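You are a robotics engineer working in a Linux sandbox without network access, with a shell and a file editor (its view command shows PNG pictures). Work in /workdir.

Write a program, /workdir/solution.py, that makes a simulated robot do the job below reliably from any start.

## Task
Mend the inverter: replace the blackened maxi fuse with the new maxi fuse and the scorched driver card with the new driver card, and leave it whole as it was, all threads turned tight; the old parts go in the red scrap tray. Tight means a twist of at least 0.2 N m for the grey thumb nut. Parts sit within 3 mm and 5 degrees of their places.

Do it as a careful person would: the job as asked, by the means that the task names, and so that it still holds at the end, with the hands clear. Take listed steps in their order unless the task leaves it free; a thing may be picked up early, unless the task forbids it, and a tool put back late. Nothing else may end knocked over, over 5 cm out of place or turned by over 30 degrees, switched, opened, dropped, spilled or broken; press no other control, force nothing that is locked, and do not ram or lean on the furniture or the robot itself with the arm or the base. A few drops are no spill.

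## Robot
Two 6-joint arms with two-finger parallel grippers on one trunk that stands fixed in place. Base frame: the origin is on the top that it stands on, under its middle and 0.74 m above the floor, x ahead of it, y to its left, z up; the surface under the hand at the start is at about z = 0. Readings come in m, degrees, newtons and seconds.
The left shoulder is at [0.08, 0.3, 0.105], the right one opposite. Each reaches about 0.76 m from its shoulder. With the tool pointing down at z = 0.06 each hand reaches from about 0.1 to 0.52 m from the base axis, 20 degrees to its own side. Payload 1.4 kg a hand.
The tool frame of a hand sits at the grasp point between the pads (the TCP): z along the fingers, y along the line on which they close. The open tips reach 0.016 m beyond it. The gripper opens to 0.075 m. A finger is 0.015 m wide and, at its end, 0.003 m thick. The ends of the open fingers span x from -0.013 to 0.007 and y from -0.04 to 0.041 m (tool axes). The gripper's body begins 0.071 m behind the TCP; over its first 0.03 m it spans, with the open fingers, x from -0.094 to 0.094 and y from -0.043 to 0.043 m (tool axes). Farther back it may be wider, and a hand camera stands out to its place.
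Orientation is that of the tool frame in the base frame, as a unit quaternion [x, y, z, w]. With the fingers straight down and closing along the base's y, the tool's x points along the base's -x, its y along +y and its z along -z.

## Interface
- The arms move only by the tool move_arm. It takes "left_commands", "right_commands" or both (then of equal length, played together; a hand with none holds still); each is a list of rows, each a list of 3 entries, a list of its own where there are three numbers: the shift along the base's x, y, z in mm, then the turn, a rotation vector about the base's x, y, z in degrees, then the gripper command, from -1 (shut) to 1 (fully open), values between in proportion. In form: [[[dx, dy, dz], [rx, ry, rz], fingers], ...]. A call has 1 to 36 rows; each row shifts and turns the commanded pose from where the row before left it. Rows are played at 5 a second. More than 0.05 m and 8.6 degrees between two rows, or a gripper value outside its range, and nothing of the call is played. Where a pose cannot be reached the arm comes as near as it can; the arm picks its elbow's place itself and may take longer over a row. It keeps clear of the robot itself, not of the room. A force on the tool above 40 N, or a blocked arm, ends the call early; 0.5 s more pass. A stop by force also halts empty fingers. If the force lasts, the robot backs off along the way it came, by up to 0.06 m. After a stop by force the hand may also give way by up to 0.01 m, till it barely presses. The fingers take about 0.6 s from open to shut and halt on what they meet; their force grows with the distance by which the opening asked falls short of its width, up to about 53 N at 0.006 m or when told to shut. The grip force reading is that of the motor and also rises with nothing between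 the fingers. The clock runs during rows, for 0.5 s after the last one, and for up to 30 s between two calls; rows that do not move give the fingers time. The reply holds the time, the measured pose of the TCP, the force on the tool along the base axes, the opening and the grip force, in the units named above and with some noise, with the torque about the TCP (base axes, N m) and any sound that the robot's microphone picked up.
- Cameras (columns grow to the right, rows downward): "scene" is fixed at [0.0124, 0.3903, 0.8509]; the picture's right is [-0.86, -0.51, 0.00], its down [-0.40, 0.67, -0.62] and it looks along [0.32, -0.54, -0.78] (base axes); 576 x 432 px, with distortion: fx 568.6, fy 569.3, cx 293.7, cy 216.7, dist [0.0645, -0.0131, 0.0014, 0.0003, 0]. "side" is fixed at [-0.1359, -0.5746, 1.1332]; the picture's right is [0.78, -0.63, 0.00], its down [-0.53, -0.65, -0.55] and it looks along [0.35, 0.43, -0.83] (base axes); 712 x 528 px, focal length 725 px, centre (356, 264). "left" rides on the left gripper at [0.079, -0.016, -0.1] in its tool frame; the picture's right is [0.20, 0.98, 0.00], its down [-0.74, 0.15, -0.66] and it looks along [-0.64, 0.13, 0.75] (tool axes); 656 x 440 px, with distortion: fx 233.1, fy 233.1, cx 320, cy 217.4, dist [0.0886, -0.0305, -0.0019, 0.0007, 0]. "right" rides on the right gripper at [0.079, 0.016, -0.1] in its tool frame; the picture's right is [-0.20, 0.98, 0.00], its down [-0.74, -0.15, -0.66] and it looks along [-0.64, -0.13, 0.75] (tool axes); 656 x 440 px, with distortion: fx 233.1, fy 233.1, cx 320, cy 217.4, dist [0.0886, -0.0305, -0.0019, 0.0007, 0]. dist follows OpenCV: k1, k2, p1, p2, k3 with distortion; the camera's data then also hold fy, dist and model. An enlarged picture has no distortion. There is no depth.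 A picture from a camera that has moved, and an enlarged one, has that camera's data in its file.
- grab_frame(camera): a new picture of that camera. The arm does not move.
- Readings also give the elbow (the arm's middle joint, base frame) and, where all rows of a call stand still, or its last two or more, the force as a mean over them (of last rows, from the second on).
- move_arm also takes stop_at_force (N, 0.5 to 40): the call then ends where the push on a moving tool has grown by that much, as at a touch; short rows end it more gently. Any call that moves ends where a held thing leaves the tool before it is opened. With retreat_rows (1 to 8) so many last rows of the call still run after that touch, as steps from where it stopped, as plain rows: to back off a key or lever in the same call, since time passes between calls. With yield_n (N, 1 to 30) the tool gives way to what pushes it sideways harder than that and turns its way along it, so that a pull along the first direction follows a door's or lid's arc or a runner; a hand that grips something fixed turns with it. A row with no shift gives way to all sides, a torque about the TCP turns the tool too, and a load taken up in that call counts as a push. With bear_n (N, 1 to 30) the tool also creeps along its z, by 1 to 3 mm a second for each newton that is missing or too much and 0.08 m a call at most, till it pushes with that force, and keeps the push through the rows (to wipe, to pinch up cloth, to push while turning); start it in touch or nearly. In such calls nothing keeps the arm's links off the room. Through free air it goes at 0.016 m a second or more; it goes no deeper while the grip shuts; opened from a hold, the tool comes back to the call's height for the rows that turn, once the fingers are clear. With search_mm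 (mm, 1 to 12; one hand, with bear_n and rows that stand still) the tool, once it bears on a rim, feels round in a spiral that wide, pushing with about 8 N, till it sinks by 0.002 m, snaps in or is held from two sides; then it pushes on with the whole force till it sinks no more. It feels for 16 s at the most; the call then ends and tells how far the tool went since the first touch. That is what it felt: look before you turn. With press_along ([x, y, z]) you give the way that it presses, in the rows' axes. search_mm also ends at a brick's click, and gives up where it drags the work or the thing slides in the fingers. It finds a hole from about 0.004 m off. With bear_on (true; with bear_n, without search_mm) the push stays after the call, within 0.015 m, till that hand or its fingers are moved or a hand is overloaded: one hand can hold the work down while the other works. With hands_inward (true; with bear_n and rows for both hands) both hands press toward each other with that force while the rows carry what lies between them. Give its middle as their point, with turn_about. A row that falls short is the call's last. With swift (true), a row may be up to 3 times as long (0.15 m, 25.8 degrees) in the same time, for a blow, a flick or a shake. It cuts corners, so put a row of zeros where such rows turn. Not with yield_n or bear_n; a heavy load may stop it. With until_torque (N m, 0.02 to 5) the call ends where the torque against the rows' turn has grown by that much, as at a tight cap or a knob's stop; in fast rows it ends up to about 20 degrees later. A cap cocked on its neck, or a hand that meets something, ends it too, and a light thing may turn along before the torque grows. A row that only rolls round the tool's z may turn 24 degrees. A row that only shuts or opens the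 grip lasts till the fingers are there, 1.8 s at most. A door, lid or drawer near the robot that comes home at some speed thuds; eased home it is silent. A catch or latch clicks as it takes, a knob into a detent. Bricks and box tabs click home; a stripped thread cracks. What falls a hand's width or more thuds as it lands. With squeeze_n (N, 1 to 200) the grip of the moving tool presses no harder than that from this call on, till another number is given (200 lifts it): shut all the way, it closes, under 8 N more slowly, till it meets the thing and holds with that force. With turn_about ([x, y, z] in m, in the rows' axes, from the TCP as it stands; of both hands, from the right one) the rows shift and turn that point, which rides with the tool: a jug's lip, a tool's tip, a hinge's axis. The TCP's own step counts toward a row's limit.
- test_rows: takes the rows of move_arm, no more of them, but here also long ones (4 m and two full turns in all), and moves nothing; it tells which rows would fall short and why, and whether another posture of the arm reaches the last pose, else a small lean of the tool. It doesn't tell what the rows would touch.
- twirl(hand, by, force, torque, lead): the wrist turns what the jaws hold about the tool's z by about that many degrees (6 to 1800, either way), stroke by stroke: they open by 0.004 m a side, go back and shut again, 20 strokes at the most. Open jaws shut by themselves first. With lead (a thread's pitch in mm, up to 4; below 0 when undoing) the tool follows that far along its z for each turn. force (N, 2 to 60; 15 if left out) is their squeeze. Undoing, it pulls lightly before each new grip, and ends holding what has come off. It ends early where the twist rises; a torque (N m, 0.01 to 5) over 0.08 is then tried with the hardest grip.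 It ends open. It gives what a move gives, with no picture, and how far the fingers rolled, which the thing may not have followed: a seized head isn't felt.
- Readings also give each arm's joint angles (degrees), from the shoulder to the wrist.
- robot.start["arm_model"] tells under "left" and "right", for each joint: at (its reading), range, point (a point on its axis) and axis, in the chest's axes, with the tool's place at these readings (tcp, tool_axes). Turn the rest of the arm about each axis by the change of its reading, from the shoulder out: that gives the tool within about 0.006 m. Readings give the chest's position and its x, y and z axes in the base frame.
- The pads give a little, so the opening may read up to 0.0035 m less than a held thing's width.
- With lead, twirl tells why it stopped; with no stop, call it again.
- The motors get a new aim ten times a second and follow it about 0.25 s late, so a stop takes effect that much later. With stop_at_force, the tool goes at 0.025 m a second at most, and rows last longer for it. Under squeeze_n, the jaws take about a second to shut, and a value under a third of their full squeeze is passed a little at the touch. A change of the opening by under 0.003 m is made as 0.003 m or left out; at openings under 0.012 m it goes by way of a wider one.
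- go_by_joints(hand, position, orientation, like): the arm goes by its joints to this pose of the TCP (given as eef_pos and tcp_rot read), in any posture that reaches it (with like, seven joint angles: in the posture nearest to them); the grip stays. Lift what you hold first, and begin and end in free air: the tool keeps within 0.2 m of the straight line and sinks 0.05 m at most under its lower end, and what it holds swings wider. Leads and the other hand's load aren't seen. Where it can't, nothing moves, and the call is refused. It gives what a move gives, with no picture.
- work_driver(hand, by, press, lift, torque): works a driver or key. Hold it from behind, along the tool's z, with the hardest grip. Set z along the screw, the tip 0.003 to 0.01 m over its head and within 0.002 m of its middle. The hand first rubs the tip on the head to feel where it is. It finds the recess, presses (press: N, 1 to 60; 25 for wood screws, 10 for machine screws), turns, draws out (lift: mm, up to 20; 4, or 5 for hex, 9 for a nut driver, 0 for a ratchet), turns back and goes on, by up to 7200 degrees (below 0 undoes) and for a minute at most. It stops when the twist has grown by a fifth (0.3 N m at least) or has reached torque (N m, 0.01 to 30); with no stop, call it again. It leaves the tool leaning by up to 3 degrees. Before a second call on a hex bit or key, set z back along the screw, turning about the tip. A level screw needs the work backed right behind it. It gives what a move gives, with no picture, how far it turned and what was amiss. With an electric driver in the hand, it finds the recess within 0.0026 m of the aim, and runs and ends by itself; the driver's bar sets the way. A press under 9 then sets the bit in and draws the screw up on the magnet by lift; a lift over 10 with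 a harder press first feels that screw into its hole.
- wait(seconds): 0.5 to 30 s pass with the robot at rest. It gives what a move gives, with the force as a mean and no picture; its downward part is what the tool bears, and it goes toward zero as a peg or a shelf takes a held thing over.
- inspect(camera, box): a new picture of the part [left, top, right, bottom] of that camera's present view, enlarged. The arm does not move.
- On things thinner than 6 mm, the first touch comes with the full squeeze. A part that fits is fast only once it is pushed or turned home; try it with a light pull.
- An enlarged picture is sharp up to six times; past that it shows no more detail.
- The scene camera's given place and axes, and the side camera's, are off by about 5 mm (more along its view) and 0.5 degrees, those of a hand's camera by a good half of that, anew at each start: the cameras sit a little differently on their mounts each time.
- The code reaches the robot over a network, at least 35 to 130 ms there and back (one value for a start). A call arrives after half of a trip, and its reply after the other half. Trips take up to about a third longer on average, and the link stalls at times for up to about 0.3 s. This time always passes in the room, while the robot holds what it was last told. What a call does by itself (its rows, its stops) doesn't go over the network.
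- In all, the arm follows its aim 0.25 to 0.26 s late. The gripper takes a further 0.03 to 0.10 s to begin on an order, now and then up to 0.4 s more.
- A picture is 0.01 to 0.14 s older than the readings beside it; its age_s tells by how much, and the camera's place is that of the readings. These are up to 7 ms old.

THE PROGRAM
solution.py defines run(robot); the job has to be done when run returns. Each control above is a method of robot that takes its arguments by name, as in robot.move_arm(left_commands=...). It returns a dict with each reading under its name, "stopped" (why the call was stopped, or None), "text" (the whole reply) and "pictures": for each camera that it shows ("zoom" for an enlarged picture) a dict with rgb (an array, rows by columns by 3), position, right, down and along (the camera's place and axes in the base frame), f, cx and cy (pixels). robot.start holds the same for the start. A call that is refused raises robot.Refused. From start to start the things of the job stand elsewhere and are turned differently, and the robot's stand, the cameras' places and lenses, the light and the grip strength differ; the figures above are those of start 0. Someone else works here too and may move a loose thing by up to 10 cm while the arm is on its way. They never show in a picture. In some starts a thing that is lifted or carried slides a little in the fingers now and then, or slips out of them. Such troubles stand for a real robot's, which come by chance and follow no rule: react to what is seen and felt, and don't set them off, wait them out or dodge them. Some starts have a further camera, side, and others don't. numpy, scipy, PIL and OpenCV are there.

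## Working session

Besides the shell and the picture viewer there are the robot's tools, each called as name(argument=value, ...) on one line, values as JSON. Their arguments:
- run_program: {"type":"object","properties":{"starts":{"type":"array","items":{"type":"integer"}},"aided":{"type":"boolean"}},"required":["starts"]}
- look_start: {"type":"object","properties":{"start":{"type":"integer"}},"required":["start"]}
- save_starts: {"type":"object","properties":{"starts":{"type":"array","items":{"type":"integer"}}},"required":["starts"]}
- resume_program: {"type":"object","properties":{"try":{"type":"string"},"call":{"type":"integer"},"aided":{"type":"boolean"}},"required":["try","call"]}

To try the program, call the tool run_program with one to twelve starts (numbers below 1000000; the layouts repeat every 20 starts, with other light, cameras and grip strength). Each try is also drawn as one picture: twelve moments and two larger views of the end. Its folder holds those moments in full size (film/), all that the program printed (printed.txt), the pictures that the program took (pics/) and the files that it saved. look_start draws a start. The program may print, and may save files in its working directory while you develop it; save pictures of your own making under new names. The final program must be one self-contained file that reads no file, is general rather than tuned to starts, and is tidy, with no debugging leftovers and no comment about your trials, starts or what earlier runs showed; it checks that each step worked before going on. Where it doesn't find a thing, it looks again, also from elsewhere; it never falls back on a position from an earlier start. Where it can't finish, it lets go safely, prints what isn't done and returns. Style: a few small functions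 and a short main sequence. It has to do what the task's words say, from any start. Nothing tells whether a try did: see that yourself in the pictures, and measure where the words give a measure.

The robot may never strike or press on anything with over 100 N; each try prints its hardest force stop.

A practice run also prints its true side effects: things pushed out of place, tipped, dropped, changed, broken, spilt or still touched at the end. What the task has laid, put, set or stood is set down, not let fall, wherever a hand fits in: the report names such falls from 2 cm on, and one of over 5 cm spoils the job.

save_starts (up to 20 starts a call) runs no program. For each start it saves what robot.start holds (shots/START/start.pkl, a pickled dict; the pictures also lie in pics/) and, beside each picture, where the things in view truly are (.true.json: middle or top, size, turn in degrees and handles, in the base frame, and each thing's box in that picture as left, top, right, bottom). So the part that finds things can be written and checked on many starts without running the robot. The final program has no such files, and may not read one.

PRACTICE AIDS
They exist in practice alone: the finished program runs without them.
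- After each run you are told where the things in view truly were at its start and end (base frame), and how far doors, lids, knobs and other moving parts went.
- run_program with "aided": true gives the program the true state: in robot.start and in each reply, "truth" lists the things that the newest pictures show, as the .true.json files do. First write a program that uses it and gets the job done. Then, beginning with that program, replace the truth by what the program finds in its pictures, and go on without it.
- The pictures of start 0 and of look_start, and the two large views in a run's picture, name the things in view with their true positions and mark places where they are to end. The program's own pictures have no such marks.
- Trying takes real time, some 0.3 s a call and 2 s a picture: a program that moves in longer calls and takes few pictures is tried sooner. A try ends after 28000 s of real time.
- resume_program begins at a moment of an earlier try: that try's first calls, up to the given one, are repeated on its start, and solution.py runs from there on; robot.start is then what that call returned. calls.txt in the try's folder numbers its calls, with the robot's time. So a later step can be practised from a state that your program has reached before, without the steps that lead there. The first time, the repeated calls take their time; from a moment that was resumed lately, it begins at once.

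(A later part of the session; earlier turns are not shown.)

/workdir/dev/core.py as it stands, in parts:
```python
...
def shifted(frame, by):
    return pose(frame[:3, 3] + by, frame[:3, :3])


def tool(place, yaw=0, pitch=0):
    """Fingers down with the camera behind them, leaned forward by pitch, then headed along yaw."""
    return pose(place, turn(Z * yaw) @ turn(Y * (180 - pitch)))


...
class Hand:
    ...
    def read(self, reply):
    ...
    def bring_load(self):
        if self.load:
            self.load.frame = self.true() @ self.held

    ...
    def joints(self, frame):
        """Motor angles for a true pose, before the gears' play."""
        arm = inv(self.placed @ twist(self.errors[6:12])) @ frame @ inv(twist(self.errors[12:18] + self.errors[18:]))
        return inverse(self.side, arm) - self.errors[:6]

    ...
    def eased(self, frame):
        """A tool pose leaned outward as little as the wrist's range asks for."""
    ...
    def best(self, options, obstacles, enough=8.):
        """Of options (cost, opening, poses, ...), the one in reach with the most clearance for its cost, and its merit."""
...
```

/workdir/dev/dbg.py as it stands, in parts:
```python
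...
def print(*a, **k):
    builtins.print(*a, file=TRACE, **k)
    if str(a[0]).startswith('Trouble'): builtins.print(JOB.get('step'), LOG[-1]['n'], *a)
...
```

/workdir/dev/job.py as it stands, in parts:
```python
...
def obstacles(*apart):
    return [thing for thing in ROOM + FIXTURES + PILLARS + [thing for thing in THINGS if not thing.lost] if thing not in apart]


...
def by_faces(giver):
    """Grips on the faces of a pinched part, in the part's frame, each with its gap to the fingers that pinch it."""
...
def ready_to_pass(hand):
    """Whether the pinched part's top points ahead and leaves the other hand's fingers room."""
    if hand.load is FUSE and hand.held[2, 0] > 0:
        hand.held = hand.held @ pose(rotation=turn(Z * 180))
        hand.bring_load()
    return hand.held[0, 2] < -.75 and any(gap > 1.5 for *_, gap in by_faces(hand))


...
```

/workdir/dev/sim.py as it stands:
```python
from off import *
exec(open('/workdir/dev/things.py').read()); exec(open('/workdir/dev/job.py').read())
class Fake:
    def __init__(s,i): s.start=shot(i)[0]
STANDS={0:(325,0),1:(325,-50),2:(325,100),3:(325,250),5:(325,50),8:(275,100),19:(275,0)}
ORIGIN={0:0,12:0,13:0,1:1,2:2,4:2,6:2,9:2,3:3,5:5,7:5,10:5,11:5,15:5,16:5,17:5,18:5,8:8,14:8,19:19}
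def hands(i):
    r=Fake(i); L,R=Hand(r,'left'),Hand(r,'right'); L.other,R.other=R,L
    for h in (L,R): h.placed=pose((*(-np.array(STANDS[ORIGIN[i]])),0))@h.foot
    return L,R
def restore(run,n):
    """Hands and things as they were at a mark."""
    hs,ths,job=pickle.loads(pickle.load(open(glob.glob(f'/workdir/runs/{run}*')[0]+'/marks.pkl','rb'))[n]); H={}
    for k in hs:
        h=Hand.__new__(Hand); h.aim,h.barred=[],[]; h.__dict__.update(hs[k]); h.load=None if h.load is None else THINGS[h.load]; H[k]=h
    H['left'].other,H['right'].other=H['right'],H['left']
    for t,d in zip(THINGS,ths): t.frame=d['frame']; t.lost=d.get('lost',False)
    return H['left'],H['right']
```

```bash
cd /workdir && export PYTHONPATH=$PYTHONPATH:/workdir/dev && cat > /tmp/ho.py <<'E'
from sim import *
import re,time
for run in sorted(glob.glob('/workdir/runs/030_*')):
    name=run.split('/')[-1]
    for n in [int(m) for m in re.findall(r'==== mark (\d+) hand_over',open(run+'/trace.txt').read())]:
        L,R=restore(name,n); part=R.load; t=time.time()
        ok=ready_to_pass(R)
        F=R.base @ tool((175, -50, 120), 100, 30 + np.degrees(np.arcsin(R.held[2, 2])))
        R.q=R.joints(R.eased(F)); R.slack*=0; R.bring_load()
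        opening=part.size[0]+18
        options=[(pitch / 12 - min(gap, 5), opening, [part.frame @ shifted(grip, back * Z) for back in (0, 60)], (pitch,round(grip[1,3],1),round(gap,1))) for grip, pitch, gap in by_faces(R)]
        c,m=L.best(options,obstacles(part))
        print(name,n,part.name,ok,c and c[-1],round(m,1),options[0][-1],'%.1f s'%(time.time()-t))
E
python3 /tmp/ho.py; time python3 dev/fake.py 0 2>&1 | tail -5
```

```text
030_start40 498 new fuse True (12, np.float64(2.3), np.float64(4.3)) 11.3 (12, np.float64(5.3), np.float64(1.9)) 0.1 s
030_start40 619 new card True (12, np.float64(5.3), np.float64(7.7)) 12.0 (12, np.float64(5.3), np.float64(7.7)) 0.1 s
030_start41 487 new fuse True (24, np.float64(1.5), np.float64(4.9)) 10.9 (12, np.float64(5.3), np.float64(1.2)) 0.1 s
030_start41 652 new card True (18, np.float64(4.9), np.float64(5.6)) 11.5 (12, np.float64(5.3), np.float64(4.3)) 0.1 s
030_start44 472 new fuse True (18, np.float64(3.4), np.float64(4.8)) 11.3 (12, np.float64(5.3), np.float64(3.0)) 0.1 s
030_start44 503 new fuse True (12, np.float64(2.3), np.float64(5.4)) 12.0 (12, np.float64(5.3), np.float64(2.8)) 0.1 s
030_start44 655 new card True (18, np.float64(4.9), np.float64(5.2)) 11.5 (12, np.float64(5.3), np.float64(3.8)) 0.1 s
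030_start46 561 new fuse True (12, np.float64(5.3), np.float64(3.5)) 10.5 (12, np.float64(5.3), np.float64(3.5)) 0.1 s
030_start46 681 new card True (18, np.float64(4.9), np.float64(5.4)) 11.5 (12, np.float64(5.3), np.float64(3.8)) 0.1 s
030_start47 509 new fuse True (18, np.float64(1.9), np.float64(3.1)) 9.6 (12, np.float64(5.3), np.float64(-0.0)) 0.1 s
030_start47 642 new card True (12, np.float64(5.3), np.float64(5.5)) 12.0 (12, np.float64(5.3), np.float64(5.5)) 0.1 s
030_start51 503 new fuse True (12, np.float64(2.3), np.float64(4.1)) 11.1 (12, np.float64(5.3), np.float64(1.5)) 0.1 s
030_start51 626 new card True (12, np.float64(5.3), np.float64(4.7)) 11.7 (12, np.float64(5.3), np.float64(4.7)) 0.1 s
030_start52 471 new fuse True (12, np.float64(3.8), np.float64(4.1)) 11.1 (12, np.float64(5.3), np.float64(2.9)) 0.1 s
030_start52 580 new card True (24, np.float64(4.5), np.float64(4.3)) 10.3 (12, np.float64(5.3), np.float64(1.7)) 0.1 s
030_start53 522 new fuse True (12, np.float64(5.3), np.float64(4.3)) 11.3 (12, np.float64(5.3), np.float64(4.3)) 0.1 s
030_start53 644 new card True (18, np.float64(4.9), np.float64(5.8)) 11.5 (12, np.float64(5.3), np.float64(4.5)) 0.1 s
030_start54 499 new fuse True (12, np.float64(5.3), np.float64(2.4)) 9.4 (12, np.float64(5.3), np.float64(2.4)) 0.1 s
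030_start54 645 new card True (12, np.float64(5.3), np.float64(4.5)) 11.5 (12, np.float64(5.3), np.float64(4.5)) 0.1 s
030_start55 502 new fuse True (12, np.float64(3.8), np.float64(4.6)) 11.6 (12, np.float64(5.3), np.float64(3.4)) 0.1 s
030_start55 641 new card True (18, np.float64(4.9), np.float64(4.9)) 11.4 (12, np.float64(5.3), np.float64(3.4)) 0.1 s
030_start56 495 new fuse True (12, np.float64(3.8), np.float64(4.4)) 11.4 (12, np.float64(5.3), np.float64(4.0)) 0.1 s
030_start56 617 new card True (24, np.float64(4.5), np.float64(5.1)) 11.0 (12, np.float64(5.3), np.float64(2.3)) 0.1 s
get_ready True 8 0.9s | survey True 32 4.6s | take_off True 57 0.5s | take_off True 55 0.5s | take_off True 57 0.5s | take_off True 55 0.5s | lift_off True 13 0.2s | lift_off True 12 0.1s | scrap True 25 0.9s | fit_new True 32 1.0s | scrap True 25 0.7s | fit_new True 44 3.9s | put_back True 15 0.1s | put_back True 15 0.1s | screw_on True 76 0.4s | screw_on True 76 0.4s | screw_on True 77 0.4s | screw_on True 76 0.4s | The inverter is mended.
real	0m16.758s
user	0m16.799s
sys	0m0.185s
```

run_program(starts=[41,45,47,54,56,57,58,59,60,62,63,64], aided=true)

```text
start 41: the program ran to its end; ended at 2011 s after 1352 calls; force stops 0; side effects: none; picture: runs/033_start41/film.png
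truly, at the start (base frame, m): inverter guard middle [0.325, -0.05, 0.069], turned -90.0 degrees; inverter cover middle [0.325, -0.05, 0.067], turned -90.0 degrees; new maxi fuse middle [0.29, -0.186, 0.013], turned 96.0 degrees; new driver card middle [0.261, -0.348, 0.012], turned -106.0 degrees; grey thumb nut middle [0.274, 0.036, 0.088], turned -90.0 degrees; grey thumb nut middle [0.376, 0.036, 0.088], turned -90.0 degrees; grey thumb nut middle [0.273, -0.136, 0.088], turned -90.0 degrees; grey thumb nut middle [0.376, -0.136, 0.088], turned -90.0 degrees; inv scrap top [0.409, -0.252, 0.012], turned 118.0 degrees; red scrap tray middle [0.409, -0.252, 0.021], turned 118.0 degrees; repair kit board middle [0.375, -0.05, 0.011], turned -90.0 degrees; inverter chassis middle [0.325, -0.044, 0.048], turned -90.0 degrees; inverter leaflet middle [0.643, -0.05, 0.133], turned -90.0 degrees
truly, at the end (base frame, m): inverter guard middle [0.325, -0.05, 0.069], turned -90.0 degrees; inverter cover middle [0.325, -0.05, 0.067], turned -90.0 degrees; grey thumb nut middle [0.274, 0.036, 0.088], turned -38.0 degrees; grey thumb nut middle [0.377, 0.036, 0.088], turned -58.0 degrees; grey thumb nut middle [0.274, -0.137, 0.088], turned -88.0 degrees; grey thumb nut middle [0.377, -0.137, 0.088], turned -49.0 degrees; blackened maxi fuse middle [0.426, -0.291, 0.017], turned -174.0 degrees; scorched driver card middle [0.398, -0.232, 0.016], turned 171.0 degrees; inv scrap top [0.409, -0.252, 0.012], turned 118.0 degrees; inverter chassis middle [0.325, -0.044, 0.048], turned -90.0 degrees; red scrap tray middle [0.409, -0.252, 0.021], turned 118.0 degrees; repair kit board middle [0.375, -0.05, 0.011], turned -90.0 degrees
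13 844 Trouble: the cover has slipped from the fingers.
done 1352 2011.4 cpu 63

start 45: the program ran to its end; ended at 1741 s after 1141 calls; force stops 0; side effects: none; picture: runs/033_start45/film.png
truly, at the start (base frame, m): inverter guard middle [0.325, 0.05, 0.069], turned -90.0 degrees; inverter cover middle [0.325, 0.05, 0.067], turned -90.0 degrees; new maxi fuse middle [0.123, -0.098, 0.005], turned 88.0 degrees; new driver card middle [0.234, -0.247, 0.012], turned 167.0 degrees; grey thumb nut middle [0.274, 0.136, 0.088], turned -90.0 degrees; grey thumb nut middle [0.376, 0.136, 0.088], turned -90.0 degrees; grey thumb nut middle [0.273, -0.036, 0.088], turned -90.0 degrees; grey thumb nut middle [0.376, -0.036, 0.088], turned -90.0 degrees; inv scrap top [0.357, -0.165, 0.012], turned -90.0 degrees; red scrap tray middle [0.357, -0.165, 0.021], turned -90.0 degrees; inverter chassis middle [0.325, 0.056, 0.048], turned -90.0 degrees; repair kit board middle [0.375, 0.05, 0.011], turned -90.0 degrees; inverter leaflet middle [0.643, 0.05, 0.133], turned -90.0 degrees
truly, at the end (base frame, m): inverter guard middle [0.326, 0.05, 0.069], turned -90.0 degrees; inverter cover middle [0.326, 0.05, 0.067], turned -90.0 degrees; new maxi fuse middle [0.301, 0.079, 0.039], turned -90.0 degrees; new driver card middle [0.303, 0.026, 0.041], turned -90.0 degrees; grey thumb nut middle [0.274, 0.136, 0.088], turned -43.0 degrees; grey thumb nut middle [0.377, 0.136, 0.088], turned 166.0 degrees; grey thumb nut middle [0.274, -0.037, 0.088], turned -37.0 degrees; grey thumb nut middle [0.377, -0.037, 0.088], turned -51.0 degrees; blackened maxi fuse middle [0.373, -0.157, 0.017], turned -44.0 degrees; scorched driver card middle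 [0.357, -0.199, 0.016], turned -180.0 degrees; inv scrap top [0.357, -0.165, 0.012], turned -90.0 degrees; red scrap tray middle [0.357, -0.165, 0.021], turned -90.0 degrees; inverter chassis middle [0.325, 0.056, 0.048], turned -90.0 degrees; repair kit board middle [0.375, 0.05, 0.011], turned -90.0 degrees
done 1141 1741.1 cpu 52

start 47: the program ran to its end; ended at 2226 s after 1538 calls; force stops 0; side effects: none; picture: runs/033_start47/film.png
truly, at the start (base frame, m): inverter guard middle [0.325, 0.05, 0.069], turned -90.0 degrees; inverter cover middle [0.325, 0.05, 0.067], turned -90.0 degrees; new maxi fuse middle [0.118, -0.082, 0.005], turned 138.0 degrees; new driver card middle [0.315, -0.181, 0.012], turned -63.0 degrees; grey thumb nut middle [0.274, 0.136, 0.088], turned -90.0 degrees; grey thumb nut middle [0.376, 0.136, 0.088], turned -90.0 degrees; grey thumb nut middle [0.273, -0.036, 0.088], turned -90.0 degrees; grey thumb nut middle [0.376, -0.036, 0.088], turned -90.0 degrees; inv scrap top [0.402, -0.156, 0.012], turned 82.0 degrees; red scrap tray middle [0.402, -0.156, 0.021], turned 82.0 degrees; inverter chassis middle [0.325, 0.056, 0.048], turned -90.0 degrees; repair kit board middle [0.375, 0.05, 0.011], turned -90.0 degrees; inverter leaflet middle [0.644, 0.067, 0.133], turned -90.0 degrees
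truly, at the end (base frame, m): inverter guard middle [0.325, 0.05, 0.069], turned -90.0 degrees; inverter cover middle [0.325, 0.05, 0.067], turned -90.0 degrees; new maxi fuse middle [0.301, 0.08, 0.038], turned -90.0 degrees; new driver card middle [0.303, 0.026, 0.041], turned -90.0 degrees; grey thumb nut middle [0.274, 0.137, 0.088], turned -22.0 degrees; grey thumb nut middle [0.377, 0.136, 0.088], turned -85.0 degrees; grey thumb nut middle [0.273, -0.036, 0.088], turned -154.0 degrees; grey thumb nut middle [0.376, -0.037, 0.088], turned -17.0 degrees; blackened maxi fuse middle [0.422, -0.134, 0.017], turned -63.0 degrees; scorched driver card middle [0.394, -0.178, 0.016], turned -141.0 degrees; inv scrap top [0.402, -0.156, 0.012], turned 81.0 degrees; red scrap tray middle [0.402, -0.156, 0.021], turned 81.0 degrees; inverter chassis middle [0.325, 0.056, 0.048], turned -90.0 degrees; repair kit board middle [0.375, 0.05, 0.011], turned -90.0 degrees
11 875 Trouble: the new card does not go in.
15 1254 Trouble: the left arm was stopped on its way.
done 1538 2226.1 cpu 72

start 54: the program ran to its end; ended at 1751 s after 1076 calls; force stops 0; side effects: none; picture: runs/033_start54/film.png
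truly, at the start (base frame, m): inverter guard middle [0.275, 0.1, 0.069], turned -90.0 degrees; inverter cover middle [0.275, 0.1, 0.067], turned -90.0 degrees; new maxi fuse middle [0.168, -0.057, 0.013], turned -101.0 degrees; new driver card middle [0.263, -0.146, 0.012], turned -111.0 degrees; grey thumb nut middle [0.224, 0.186, 0.088], turned -90.0 degrees; grey thumb nut middle [0.326, 0.186, 0.088], turned -90.0 degrees; grey thumb nut middle [0.223, 0.014, 0.088], turned -90.0 degrees; grey thumb nut middle [0.326, 0.014, 0.088], turned -90.0 degrees; inv scrap top [0.355, -0.102, 0.012], turned -177.0 degrees; red scrap tray middle [0.355, -0.102, 0.021], turned -177.0 degrees; repair kit board middle [0.325, 0.1, 0.011], turned -90.0 degrees; inverter chassis middle [0.275, 0.106, 0.048], turned -90.0 degrees; inverter leaflet middle [0.593, 0.1, 0.133], turned -90.0 degrees
truly, at the end (base frame, m): inverter guard middle [0.276, 0.099, 0.069], turned -90.0 degrees; inverter cover middle [0.275, 0.099, 0.067], turned -90.0 degrees; new maxi fuse middle [0.251, 0.129, 0.038], turned -90.0 degrees; new driver card middle [0.253, 0.076, 0.041], turned -90.0 degrees; grey thumb nut middle [0.224, 0.186, 0.088], turned -57.0 degrees; grey thumb nut middle [0.327, 0.186, 0.088], turned -38.0 degrees; grey thumb nut middle [0.224, 0.013, 0.088], turned -66.0 degrees; grey thumb nut middle [0.327, 0.013, 0.088], turned -36.0 degrees; blackened maxi fuse middle [0.319, -0.105, 0.017], turned -67.0 degrees; scorched driver card middle [0.39, -0.11, 0.016], turned -156.0 degrees; inv scrap top [0.355, -0.102, 0.012], turned -177.0 degrees; red scrap tray middle [0.355, -0.102, 0.021], turned -177.0 degrees; inverter chassis middle [0.275, 0.106, 0.048], turned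 -90.0 degrees; repair kit board middle [0.325, 0.1, 0.011], turned -90.0 degrees; inverter leaflet middle [0.593, 0.1, 0.133], turned -90.0 degrees
done 1076 1751.0 cpu 53

start 56: the program ran to its end; ended at 1787 s after 1211 calls; force stops 0; side effects: none; picture: runs/033_start56/film.png
truly, at the start (base frame, m): inverter guard middle [0.325, 0.05, 0.069], turned -90.0 degrees; inverter cover middle [0.325, 0.05, 0.067], turned -90.0 degrees; new maxi fuse middle [0.233, -0.125, 0.013], turned -112.0 degrees; new driver card middle [0.261, -0.286, 0.012], turned -164.0 degrees; grey thumb nut middle [0.274, 0.136, 0.088], turned -90.0 degrees; grey thumb nut middle [0.376, 0.136, 0.088], turned -90.0 degrees; grey thumb nut middle [0.273, -0.036, 0.088], turned -90.0 degrees; grey thumb nut middle [0.376, -0.036, 0.088], turned -90.0 degrees; inv scrap top [0.413, -0.146, 0.012], turned 146.0 degrees; red scrap tray middle [0.413, -0.146, 0.021], turned 146.0 degrees; inverter chassis middle [0.325, 0.056, 0.048], turned -90.0 degrees; repair kit board middle [0.375, 0.05, 0.011], turned -90.0 degrees; inverter leaflet middle [0.643, 0.05, 0.133], turned -90.0 degrees
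truly, at the end (base frame, m): inverter guard middle [0.324, 0.05, 0.069], turned -90.0 degrees; inverter cover middle [0.325, 0.05, 0.067], turned -90.0 degrees; grey thumb nut middle [0.274, 0.137, 0.088], turned -64.0 degrees; grey thumb nut middle [0.377, 0.136, 0.088], turned -33.0 degrees; grey thumb nut middle [0.273, -0.036, 0.088], turned -40.0 degrees; grey thumb nut middle [0.472, 0.101, 0.017], turned 152.0 degrees; blackened maxi fuse middle [0.38, -0.143, 0.017], turned -26.0 degrees; scorched driver card middle [0.432, -0.168, 0.016], turned -177.0 degrees; inv scrap top [0.413, -0.146, 0.012], turned 146.0 degrees; inverter chassis middle [0.325, 0.056, 0.048], turned -90.0 degrees; red scrap tray middle [0.413, -0.146, 0.021], turned 146.0 degrees; repair kit board middle [0.375, 0.05, 0.011], turned -90.0 degrees
17 1199 Trouble: the right hand has no room.
17 1201 Trouble: the right hand has no room.
17 1203 Trouble: the right hand has no room.
17 1205 Trouble: the right hand has no room.
17 1207 Trouble: the right hand has no room.
17 1209 Trouble: the right hand has no room.
FAILED step 17 call 1211 Failed('gave up')

start 57: the program ran to its end; ended at 1909 s after 1193 calls; force stops 0; side effects: none; picture: runs/033_start57/film.png
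truly, at the start (base frame, m): inverter guard middle [0.325, 0.05, 0.069], turned -90.0 degrees; inverter cover middle [0.325, 0.05, 0.067], turned -90.0 degrees; new maxi fuse middle [0.162, -0.167, 0.005], turned 125.0 degrees; new driver card middle [0.235, -0.26, 0.012], turned -115.0 degrees; grey thumb nut middle [0.274, 0.136, 0.088], turned -90.0 degrees; grey thumb nut middle [0.376, 0.136, 0.088], turned -90.0 degrees; grey thumb nut middle [0.273, -0.036, 0.088], turned -90.0 degrees; grey thumb nut middle [0.376, -0.036, 0.088], turned -90.0 degrees; inv scrap top [0.372, -0.139, 0.012], turned 143.0 degrees; red scrap tray middle [0.372, -0.139, 0.021], turned 143.0 degrees; inverter chassis middle [0.325, 0.056, 0.048], turned -90.0 degrees; repair kit board middle [0.375, 0.05, 0.011], turned -90.0 degrees; inverter leaflet middle [0.647, 0.057, 0.133], turned -90.0 degrees
truly, at the end (base frame, m): inverter guard middle [0.326, 0.05, 0.069], turned -90.0 degrees; inverter cover middle [0.325, 0.05, 0.067], turned -90.0 degrees; new maxi fuse middle [0.301, 0.08, 0.038], turned -90.0 degrees; new driver card middle [0.303, 0.026, 0.041], turned -90.0 degrees; grey thumb nut middle [0.274, 0.136, 0.088], turned -22.0 degrees; grey thumb nut middle [0.377, 0.136, 0.088], turned -25.0 degrees; grey thumb nut middle [0.274, -0.037, 0.088], turned -48.0 degrees; grey thumb nut middle [0.377, -0.037, 0.088], turned 47.0 degrees; blackened maxi fuse middle [0.368, -0.122, 0.017], turned -78.0 degrees; scorched driver card middle [0.391, -0.161, 0.016], turned -173.0 degrees; inv scrap top [0.372, -0.139, 0.012], turned 143.0 degrees; red scrap tray middle [0.372, -0.139, 0.021], turned 143.0 degrees; inverter chassis middle [0.325, 0.056, 0.048], turned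 -90.0 degrees; repair kit board middle [0.375, 0.05, 0.011], turned -90.0 degrees
done 1193 1908.7 cpu 56

start 58: the program ran to its end; ended at 1837 s after 1221 calls; force stops 0; side effects: none; picture: runs/033_start58/film.png
truly, at the start (base frame, m): inverter guard middle [0.325, 0.05, 0.069], turned -90.0 degrees; inverter cover middle [0.325, 0.05, 0.067], turned -90.0 degrees; new maxi fuse middle [0.194, -0.133, 0.007], turned -116.0 degrees; new driver card middle [0.229, -0.237, 0.012], turned 57.0 degrees; grey thumb nut middle [0.274, 0.136, 0.088], turned -90.0 degrees; grey thumb nut middle [0.376, 0.136, 0.088], turned -90.0 degrees; grey thumb nut middle [0.273, -0.036, 0.088], turned -90.0 degrees; grey thumb nut middle [0.376, -0.036, 0.088], turned -90.0 degrees; inv scrap top [0.357, -0.165, 0.012], turned -90.0 degrees; red scrap tray middle [0.357, -0.165, 0.021], turned -90.0 degrees; inverter chassis middle [0.325, 0.056, 0.048], turned -90.0 degrees; repair kit board middle [0.375, 0.05, 0.011], turned -90.0 degrees; inverter leaflet middle [0.643, 0.05, 0.133], turned -90.0 degrees
truly, at the end (base frame, m): inverter guard middle [0.325, 0.05, 0.069], turned -90.0 degrees; inverter cover middle [0.325, 0.05, 0.067], turned -90.0 degrees; new maxi fuse middle [0.301, 0.079, 0.038], turned -90.0 degrees; new driver card middle [0.303, 0.026, 0.041], turned -90.0 degrees; grey thumb nut middle [0.274, 0.136, 0.088], turned -63.0 degrees; grey thumb nut middle [0.377, 0.136, 0.088], turned -48.0 degrees; grey thumb nut middle [0.273, -0.037, 0.088], turned -46.0 degrees; grey thumb nut middle [0.376, -0.037, 0.088], turned -61.0 degrees; blackened maxi fuse middle [0.368, -0.14, 0.017], turned -46.0 degrees; scorched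 driver card middle [0.358, -0.199, 0.016], turned -179.0 degrees; inv scrap top [0.357, -0.165, 0.012], turned -90.0 degrees; red scrap tray middle [0.357, -0.165, 0.021], turned -90.0 degrees; inverter chassis middle [0.325, 0.056, 0.048], turned -90.0 degrees; repair kit board middle [0.375, 0.05, 0.011], turned -90.0 degrees
done 1221 1837.1 cpu 71

start 59: the program ran to its end; ended at 2093 s after 1336 calls; force stops 0; side effects: none; picture: runs/033_start59/film.png
truly, at the start (base frame, m): inverter guard middle [0.275, 0.0, 0.069], turned -90.0 degrees; inverter cover middle [0.275, 0.0, 0.067], turned -90.0 degrees; new maxi fuse middle [0.064, -0.123, 0.005], turned 30.0 degrees; new driver card middle [0.16, -0.229, 0.012], turned -122.0 degrees; grey thumb nut middle [0.224, 0.086, 0.088], turned -90.0 degrees; grey thumb nut middle [0.326, 0.086, 0.088], turned -90.0 degrees; grey thumb nut middle [0.223, -0.086, 0.088], turned -90.0 degrees; grey thumb nut middle [0.326, -0.086, 0.088], turned -90.0 degrees; inv scrap top [0.338, -0.172, 0.012], turned -178.0 degrees; red scrap tray middle [0.338, -0.172, 0.021], turned -178.0 degrees; repair kit board middle [0.325, 0.0, 0.011], turned -90.0 degrees; inverter chassis middle [0.275, 0.006, 0.048], turned -90.0 degrees; inverter leaflet middle [0.593, 0.0, 0.133], turned -90.0 degrees
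truly, at the end (base frame, m): inverter guard middle [0.275, 0.0, 0.069], turned -90.0 degrees; inverter cover middle [0.276, 0.0, 0.067], turned -90.0 degrees; new maxi fuse middle [0.251, 0.03, 0.038], turned -90.0 degrees; new driver card middle [0.253, -0.025, 0.041], turned -90.0 degrees; grey thumb nut middle [0.224, 0.086, 0.088], turned -173.0 degrees; grey thumb nut middle [0.327, 0.086, 0.088], turned -177.0 degrees; grey thumb nut middle [0.224, -0.087, 0.088], turned -66.0 degrees; grey thumb nut middle [0.327, -0.087, 0.088], turned -65.0 degrees; blackened maxi fuse middle [0.302, -0.187, 0.017], turned -29.0 degrees; scorched driver card middle [0.362, -0.179, 0.016], turned -173.0 degrees; inv scrap top [0.338, -0.172, 0.012], turned -178.0 degrees; inverter chassis middle [0.275, 0.006, 0.048], turned -90.0 degrees; red scrap tray middle [0.338, -0.172, 0.021], turned -178.0 degrees; repair kit board middle [0.325, 0.0, 0.011], turned -90.0 degrees; inverter leaflet middle [0.593, 0.0, 0.133], turned -90.0 degrees
11 632 Trouble: the left arm was stopped on its way.
done 1336 2092.5 cpu 78

start 60: the program ran to its end; ended at 2098 s after 1389 calls; force stops 0; side effects: none; picture: runs/033_start60/film.png
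truly, at the start (base frame, m): inverter guard middle [0.325, 0.0, 0.069], turned -90.0 degrees; inverter cover middle [0.325, 0.0, 0.067], turned -90.0 degrees; new maxi fuse middle [0.237, -0.144, 0.013], turned -103.0 degrees; new driver card middle [0.181, -0.296, 0.007], turned 58.0 degrees; grey thumb nut middle [0.274, 0.086, 0.088], turned -90.0 degrees; grey thumb nut middle [0.376, 0.086, 0.088], turned -90.0 degrees; grey thumb nut middle [0.273, -0.086, 0.088], turned -90.0 degrees; grey thumb nut middle [0.376, -0.086, 0.088], turned -90.0 degrees; inv scrap top [0.395, -0.187, 0.012], turned 138.0 degrees; red scrap tray middle [0.395, -0.187, 0.021], turned 138.0 degrees; inverter chassis middle [0.325, 0.006, 0.048], turned -90.0 degrees; repair kit board middle [0.375, 0.0, 0.011], turned -90.0 degrees; inverter leaflet middle [0.646, -0.037, 0.133], turned -91.0 degrees
truly, at the end (base frame, m): inverter guard middle [0.325, 0.0, 0.069], turned -90.0 degrees; inverter cover middle [0.325, 0.0, 0.067], turned -90.0 degrees; new maxi fuse middle [0.301, 0.029, 0.038], turned -90.0 degrees; new driver card middle [0.303, -0.024, 0.041], turned -90.0 degrees; grey thumb nut middle [0.274, 0.086, 0.088], turned -49.0 degrees; grey thumb nut middle [0.377, 0.086, 0.088], turned -58.0 degrees; grey thumb nut middle [0.273, -0.087, 0.088], turned -49.0 degrees; grey thumb nut middle [0.376, -0.087, 0.088], turned -139.0 degrees; blackened maxi fuse middle [0.372, -0.186, 0.017], turned -31.0 degrees; scorched driver card middle [0.412, -0.21, 0.016], turned -172.0 degrees; inv scrap top [0.395, -0.187, 0.012], turned 138.0 degrees; inverter chassis middle [0.325, 0.006, 0.048], turned -90.0 degrees; red scrap tray middle [0.395, -0.187, 0.021], turned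 138.0 degrees; repair kit board middle [0.375, 0.0, 0.011], turned -90.0 degrees
done 1389 2098.4 cpu 72

start 62: the program ran to its end; ended at 2193 s after 1443 calls; force stops 0; side effects: none; picture: runs/033_start62/film.png
truly, at the start (base frame, m): inverter guard middle [0.325, 0.1, 0.069], turned -90.0 degrees; inverter cover middle [0.325, 0.1, 0.067], turned -90.0 degrees; new maxi fuse middle [0.232, -0.064, 0.013], turned -56.0 degrees; new driver card middle [0.258, -0.218, 0.012], turned 12.0 degrees; grey thumb nut middle [0.274, 0.186, 0.088], turned -90.0 degrees; grey thumb nut middle [0.376, 0.186, 0.088], turned -90.0 degrees; grey thumb nut middle [0.273, 0.014, 0.088], turned -90.0 degrees; grey thumb nut middle [0.376, 0.014, 0.088], turned -90.0 degrees; inv scrap top [0.381, -0.074, 0.012], turned -88.0 degrees; inverter chassis middle [0.325, 0.106, 0.048], turned -90.0 degrees; repair kit board middle [0.375, 0.1, 0.011], turned -90.0 degrees; red scrap tray middle [0.381, -0.074, 0.021], turned -88.0 degrees; inverter leaflet middle [0.643, 0.1, 0.133], turned -90.0 degrees
truly, at the end (base frame, m): inverter guard middle [0.325, 0.099, 0.069], turned -90.0 degrees; inverter cover middle [0.326, 0.099, 0.067], turned -90.0 degrees; new maxi fuse middle [0.302, 0.129, 0.038], turned -90.0 degrees; new driver card middle [0.303, 0.075, 0.041], turned -90.0 degrees; grey thumb nut middle [0.274, 0.186, 0.088], turned -63.0 degrees; grey thumb nut middle [0.377, 0.186, 0.088], turned -68.0 degrees; grey thumb nut middle [0.274, 0.013, 0.088], turned -62.0 degrees; grey thumb nut middle [0.377, 0.013, 0.088], turned 104.0 degrees; blackened maxi fuse middle [0.386, -0.118, 0.017], turned 4.0 degrees; scorched driver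 card middle [0.377, -0.04, 0.016], turned -125.0 degrees; inv scrap top [0.381, -0.074, 0.012], turned -88.0 degrees; inverter chassis middle [0.325, 0.106, 0.048], turned -90.0 degrees; red scrap tray middle [0.381, -0.074, 0.021], turned -88.0 degrees; repair kit board middle [0.375, 0.1, 0.011], turned -90.0 degrees
9 706 Trouble: the new fuse does not go in.
9 834 Trouble: the new fuse does not go in.
done 1443 2193.1 cpu 77

start 63: the program ran to its end; ended at 1980 s after 1330 calls; force stops 0; side effects: none; picture: runs/033_start63/film.png
truly, at the start (base frame, m): inverter guard middle [0.325, 0.25, 0.069], turned -90.0 degrees; inverter cover middle [0.325, 0.25, 0.067], turned -90.0 degrees; new maxi fuse middle [0.14, 0.119, 0.005], turned -22.0 degrees; new driver card middle [0.116, -0.05, 0.004], turned 82.0 degrees; grey thumb nut middle [0.273, 0.337, 0.088], turned -90.0 degrees; grey thumb nut middle [0.376, 0.337, 0.088], turned -90.0 degrees; grey thumb nut middle [0.273, 0.164, 0.088], turned -90.0 degrees; grey thumb nut middle [0.376, 0.164, 0.088], turned -90.0 degrees; inv scrap top [0.367, 0.074, 0.012], turned -5.0 degrees; repair kit board middle [0.375, 0.25, 0.011], turned -90.0 degrees; inverter chassis middle [0.325, 0.257, 0.048], turned -90.0 degrees; red scrap tray middle [0.367, 0.074, 0.021], turned -5.0 degrees; inverter leaflet middle [0.643, 0.25, 0.133], turned -90.0 degrees
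truly, at the end (base frame, m): inverter guard middle [0.325, 0.249, 0.069], turned -90.0 degrees; inverter cover middle [0.325, 0.25, 0.067], turned -90.0 degrees; new maxi fuse middle [0.301, 0.28, 0.037], turned -90.0 degrees; new driver card middle [0.303, 0.225, 0.041], turned -90.0 degrees; grey thumb nut middle [0.274, 0.336, 0.088], turned -43.0 degrees; grey thumb nut middle [0.377, 0.336, 0.088], turned -64.0 degrees; grey thumb nut middle [0.274, 0.163, 0.088], turned -107.0 degrees; grey thumb nut middle [0.377, 0.163, 0.088], turned -59.0 degrees; blackened maxi fuse middle [0.346, 0.09, 0.017], turned -34.0 degrees; scorched driver card middle [0.402, 0.081, 0.016], turned -147.0 degrees; inv scrap top [0.367, 0.074, 0.012], turned -5.0 degrees; inverter chassis middle [0.325, 0.256, 0.048], turned -90.0 degrees; repair kit board middle [0.375, 0.25, 0.011], turned -90.0 degrees; red scrap tray middle [0.367, 0.074, 0.021], turned -5.0 degrees
9 493 Trouble: the right arm was stopped on its way.
11 793 Trouble: the new card does not go in.
done 1330 1979.6 cpu 70

start 64: the program ran to its end; ended at 1976 s after 1305 calls; force stops 0; side effects: none; picture: runs/033_start64/film.png
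truly, at the start (base frame, m): inverter guard middle [0.325, 0.1, 0.069], turned -90.0 degrees; inverter cover middle [0.325, 0.1, 0.067], turned -90.0 degrees; new maxi fuse middle [0.151, -0.108, 0.005], turned -124.0 degrees; new driver card middle [0.128, -0.208, 0.004], turned 93.0 degrees; grey thumb nut middle [0.274, 0.186, 0.088], turned -90.0 degrees; grey thumb nut middle [0.376, 0.186, 0.088], turned -90.0 degrees; grey thumb nut middle [0.273, 0.014, 0.088], turned -90.0 degrees; grey thumb nut middle [0.376, 0.014, 0.088], turned -90.0 degrees; inv scrap top [0.349, -0.088, 0.012], turned -126.0 degrees; inverter chassis middle [0.325, 0.106, 0.048], turned -90.0 degrees; repair kit board middle [0.375, 0.1, 0.011], turned -90.0 degrees; red scrap tray middle [0.349, -0.088, 0.021], turned -126.0 degrees; inverter leaflet middle [0.643, 0.1, 0.133], turned -90.0 degrees
truly, at the end (base frame, m): inverter guard middle [0.326, 0.1, 0.069], turned -90.0 degrees; inverter cover middle [0.325, 0.1, 0.067], turned -90.0 degrees; new maxi fuse middle [0.301, 0.13, 0.038], turned -90.0 degrees; new driver card middle [0.303, 0.076, 0.041], turned -90.0 degrees; grey thumb nut middle [0.274, 0.187, 0.088], turned -82.0 degrees; grey thumb nut middle [0.377, 0.186, 0.088], turned 171.0 degrees; grey thumb nut middle [0.274, 0.014, 0.088], turned -87.0 degrees; grey thumb nut middle [0.377, 0.013, 0.088], turned -65.0 degrees; blackened maxi fuse middle [0.37, -0.055, 0.017], turned -45.0 degrees; scorched driver card middle [0.341, -0.118, 0.016], turned -167.0 degrees; inv scrap top [0.349, -0.088, 0.012], turned -126.0 degrees; red scrap tray middle [0.349, -0.088, 0.021], turned -126.0 degrees; inverter chassis middle [0.325, 0.106, 0.048], turned -90.0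 degrees; repair kit board middle [0.375, 0.1, 0.011], turned -90.0 degrees
done 1305 1975.6 cpu 63
```

```bash
cd /workdir; cat dev/tr.sh; grep -n "==== mark" runs/033_start56/trace.txt | tail -8; dev/tr.sh 033_start56 1185 1211 200 | head -50
```

```text
#!/bin/bash
# usage: tr.sh RUN from to [width] : trace lines between two call numbers
awk -v a=$2 -v b=$3 '{n=$1+0; if($1=="====")n=$3+0; if(n>0)c=n; if(c>=a&&c<=b)print}' /workdir/runs/$1/trace.txt | sed 's/ lag \[[^]]*\]//; s/  */ /g; s/\[ /[/g; s/np.float64//g; s/move_arm //; s/hand out of reach, approached as far as the arm can/OOR/' | cut -c1-${4:-170}
598:==== mark 859 tighten t=1230
650:==== mark 923 step 15 screw a nut on t=1342
659:==== mark 933 start_thread t=1356
670:==== mark 955 tighten t=1389
738:==== mark 1045 step 16 screw a nut on t=1537
748:==== mark 1053 start_thread t=1550
759:==== mark 1075 tighten t=1583
811:==== mark 1149 step 17 screw a nut on t=1709
1187 travel l p[60.6 23.2 117.8] e[-0.6 2.1 -0.2][0.3 0. 0.1] F [0. 1. 0.9] w 75.0 0.1
1188 fix l 247 [0.4 0.8 1.1 -0.1 -0. -0.1]
1189 seen nut -0.06 [16.1 -6. 25. 1.4 -0.2 -84.7] change [-45.1 -27. 7. ] [1.4 -0.2 -84.7]
chose gap 20.0 cost 14.3 75 yaw 0 pitch 3 [30. 0. 158.] 
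1191 travel l p[28.7 1.5 155. ] e[-1.3 1.5 -3. ][0.7 0.5 -0.2] F [6.7 -4.1 3.3] w 75.0 0.1
1192 fix l 291 [0.3 0.1 0.6 -0.2 0.1 -0. ]
chose gap 20.0 cost 5.4 75 yaw -125 pitch 0 [149.8 51.8 88. ] 
1195 travel l p[148.9 53.3 88.9] e[-0.9 1.5 0.9][-0. -0. -0.3] F [-0.4 1. 0.9] w 75.0 0.1
1196 fix l 178 [1.1 -0.3 -0.4 0.1 -0.2 0. ]
1197 seen nut 0.95 [147.4 50.7 25. 0.2 0.8 -85.3] change [-2.4 -1.1 7. ] [0.2 0.8 -85.3]
1199 travel l p[-65.7 287.3 151.4] e[2.1 2.3 1.4][0.3 0.2 -0. ] F [3.7 -0.3 3. ] w 75.0 0.1
Trouble: the right hand has no room.
Trouble: the right hand has no room.
Trouble: the right hand has no room.
Trouble: the right hand has no room.
Trouble: the right hand has no room.
Trouble: the right hand has no room.
Traceback (most recent call last):
 File "solution.py", line 1822, in develop
 if not attempt((L, R), *steps[k][1:]): raise Failed('gave up')
 ^^^^^^^^^^^^^^^^^^^^^^^
<run_path>.Failed: gave up

FAILED step 17 call 1211 Failed('gave up')
```

```bash
cd /workdir && for s in 41 45 47 54 56 57 58 59 60 62 63 64; do echo == $s; grep -E '^[0-9]+ (!!|REFUSED)|Trouble' runs/033_start$s/trace.txt | grep -v -E 'snap|pop' | cut -c1-230 | head -12; done
```

```text
== 41
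843 !! move_arm stopped in row 13 (left hand): the held thing left the tool; the commanded pose is now the measured one
Trouble: the cover has slipped from the fingers.
1230 !! move_arm right hand out of reach, approached as far as the arm can: row 1 (row 1: the arm can't take that pose from this posture; short by 0.0 m and 4.0 degrees)
== 45
== 47
Trouble: the new card does not go in.
1253 !! move_arm stopped in row 7 (left hand): the held thing left the tool; the commanded pose is now the measured one
Trouble: the left arm was stopped on its way.
== 54
== 56
Trouble: the right hand has no room.
Trouble: the right hand has no room.
Trouble: the right hand has no room.
Trouble: the right hand has no room.
Trouble: the right hand has no room.
Trouble: the right hand has no room.
== 57
== 58
== 59
631 !! move_arm left hand out of reach, approached as far as the arm can: row 4 (row 4: the arm would meet the other arm; short by 0.004 m and 1.0 degrees)
Trouble: the left arm was stopped on its way.
== 60
== 62
Trouble: the new fuse does not go in.
Trouble: the new fuse does not go in.
== 63
492 !! move_arm the right forearm leant on something, up to 30 N | stopped in row 9 (right hand): the arm was blocked (forearm on something outside); the commanded pose is now the measured one
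493 !! go_by_joints the right forearm leant on something, up to 18 N
Trouble: the right arm was stopped on its way.
496 !! move_arm the right forearm leant on something, up to 8 N
497 !! move_arm the right forearm leant on something, up to 13 N
498 !! move_arm the right forearm leant on something, up to 27 N
499 !! move_arm the right forearm leant on something, up to 29 N
Trouble: the new card does not go in.
== 64
1069 !! move_arm left hand out of reach, approached as far as the arm can: row 1 (row 1: the arm can't take that pose from this posture; short by 0.0 m and 3.0 degrees)
```

```bash
cd /workdir && dev/tr.sh 033_start56 1149 1186 170 | head -50; grep -n "chose" runs/033_start56/trace.txt | head -20 | cut -c1-150
```

```text
1149 glide r p[-48.3 -86.3 133.4] e[1. 1.5 -4.6][0.4 -0.3 -0.1] F [-3.9 -3.7 -2.1] w 44.0 0.2
==== mark 1149 step 17 screw a nut on t=1709
chose gap 6.0 cost 0.0 44 yaw 40 pitch 15 [112.3 -33.4 27.7] (25.8,)
1151 travel r p[109.8 -34.9 57.5] e[-2.5 -1.5 -0.3][0.1 0.1 -0.1] F [-7.8 -7.5 -2.5] w 44.0 0.2
1152 fix r 106 [-0.1 -0.7 1.2 0.1 0.1 0.1]
1153 seen nut 0.00 [113.9 -32.1 25. 0. 0. 40.2] change [0. 0. 0.] [0. 0. 0.]
1153 seen nut 0.00 [113.9 -32.1 25. 0. 0. 40.2] change [0. 0. 0.] [0. 0. 0.]
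1155 travel r p[-81.1 -438.3 153.8] e[0.8 1.7 3.8][-0.6 -0.8 0.2] F [3.3 -0.5 2.8] w 44.0 0.1
chose gap 20.0 cost 6.3 75 yaw -136 pitch -1 [113.9 -32.1 120. ] 
1157 travel l p[114.1 -29.2 123.7] e[0.2 2.9 3.7][-0.4 -0.1 0.2] F [-0.4 0.7 2. ] w 75.0 0.0
1158 fix l 180 [1.1 -1.2 0.2 -0.2 -0. -0. ]
1159 seen nut -0.11 [49.9 -16.9 25. 0.2 -0.4 -78.7] change [-64. 15.2 5. ] [0.2 -0.4 -78.7]
chose gap 19.8 cost 14.0 75 yaw 39 pitch 0 [59.4 -41.6 118. ] 
1163 travel l p[60. -41.2 115. ] e[0.6 0.4 -3. ][0.3 0.4 0.1] F [-6.7 6.1 -2.1] w 75.0 0.0
1164 fix l 188 [-0.7 1. 0.1 -0.1 -0.1 0. ]
1165 seen nut 0.05 [53.9 -101.6 25. -0.1 -0. -83.3] change [-5.5 -60. 7. ] [-0.1 -0. -83.3]
1167 travel l p[-68.1 282.9 148.9] e[-0.3 -2.1 -1.1][0.5 0.2 0.3] F [3.7 -1.3 2.6] w 75.0 0.0
chose gap 20.0 cost 12.7 75 yaw -1 pitch 2 [61.6 -82.5 118. ] 
1169 travel r p[58.4 -84.2 119.9] e[-3.2 -1.7 1.9][0. 0.2 0. ] F [0.8 1.3 1.8] w 75.0 0.0
1170 fix r 209 [0. -1.2 0.9 0.1 -0.1 -0.1]
1171 seen nut 0.00 [86. -92.4 25. 0. 0. -84. ] change [24.4 -9.9 7. ] [0. 0. -84.]
1171 seen nut 0.00 [51. -86. 97. 0. 0. 0.] change [0. 0. 0.] [0. 0. 0.]
1173 travel r p[-82.9 -438.2 151.9] e[-1. 1.8 1.9][-0.1 -0.1 -0.1] F [2.8 -0.6 3.6] w 75.0 0.0
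chose gap 18.0 cost 5.2 75 yaw -130 pitch -1 [184.4 -14.5 88. ] 
1175 travel l p[185.5 -12. 90.6] e[1.1 2.5 2.6][-0.5 -0.6 -0.1] F [-10. 5.7 -4. ] w 75.0 0.1
1176 fix l 148 [1.3 -0.7 0.5 0.4 -0.1 0.1]
1177 seen nut 0.01 [118.3 -12.9 25. 0.2 -1.7 -85.2] change [-66. 1.5 7. ] [0.2 -1.7 -85.2]
1180 travel l p[-72.5 286.2 150.4] e[-4.6 1.2 0.4][0.2 1. 0.2] F [3.6 -0.5 2.3] w 75.0 0.1
chose gap 20.0 cost 7.2 75 yaw -131 pitch -1 [150. 0. 138.] 
1183 travel l p[150.6 -1.5 138.5] e[0.6 -1.5 0.5][-0.6 -0.3 -0.4] F [-7.1 5.1 -3.1] w 75.0 0.1
1184 fix l 191 [-1.6 -0.1 -0. 0. -0.3 0.2]
chose gap 20.0 cost 13.9 75 yaw -34 pitch 0 [61.2 21. 118. ] 
16:chose gap 20.0 cost 5.4 75 yaw 5 pitch 2 [  85.8 -187.6  130.6] 
21:chose gap 20.0 cost 3.7 75 yaw -13 pitch 0 [ -96.5 -171.2   80.4] 
25:chose gap 20.0 cost 3.2 75 yaw 25 pitch 0 [ -68.2 -335.    80.2] 
73:chose gap 12.0 cost 0.1 46 yaw -23 pitch 15 [116.1  84.8  27.7] (array([118.,  84.,  25.]),)
123:chose gap 11.6 cost 2.3 46 yaw -29 pitch 15 [116.2  29.   27.7] (array([118.,  28.,  25.]),)
174:chose gap 12.0 cost 0.1 46 yaw 35 pitch 15 [116.3 -85.2  27.7] (array([118., -84.,  25.]),)
223:chose gap 10.4 cost 2.3 46 yaw 40 pitch 15 [116.4 -29.3  27.7] (array([118., -28.,  25.]),)
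233:chose gap 6.0 cost 0.2 36 yaw -90 pitch 10 [  0.   0. 104.] (16,)
252:chose gap 6.0 cost 0.2 33.5 yaw -90 pitch 10 [ 0.   0.  82.5] (13.5,)
272:chose gap 17.1 cost 1.5 26 yaw 90 pitch 60 [-51.  -92.9  77. ] 
299:chose gap 20.0 cost 5.8 75 yaw 5 pitch 15 [  87.3 -195.7  138. ] 
303:chose gap 8.0 cost 11.1 26.0 yaw -28 pitch 10 [  68.8 -177.6   43.7] 
311:chose gap 20.0 cost 5.8 75 yaw 5 pitch 15 [  88.8 -198.1  138. ] 
317:chose gap 6.0 cost 2.0 43.2 yaw -202 pitch 0 [ -95.7 -172.4   24.8] (np.float64(28.8),)
326:chose gap 7.0 cost -4.4 46.0 yaw 29 pitch -3 [-173.4 -181.8   19.5] 
334:chose gap 6.0 cost 0.6 43.2 yaw 30 pitch 26 [-177.6 -189.8   16.8] (np.float64(28.8),)
346:chose gap 8.0 cost -1.8 26.96 yaw -170 pitch 7 [-152.   -76.3  121.7] 
397:chose gap 18.3 cost 1.0 26 yaw -90 pitch 35 [-51.   90.6  79.6] 
423:chose gap 20.0 cost 5.6 75 yaw 4 pitch 2 [  88.8 -198.1  138. ] 
427:chose gap 8.0 cost 11.8 29.1 yaw 5 pitch 30 [ 105.4 -201.9   50.6] 
```

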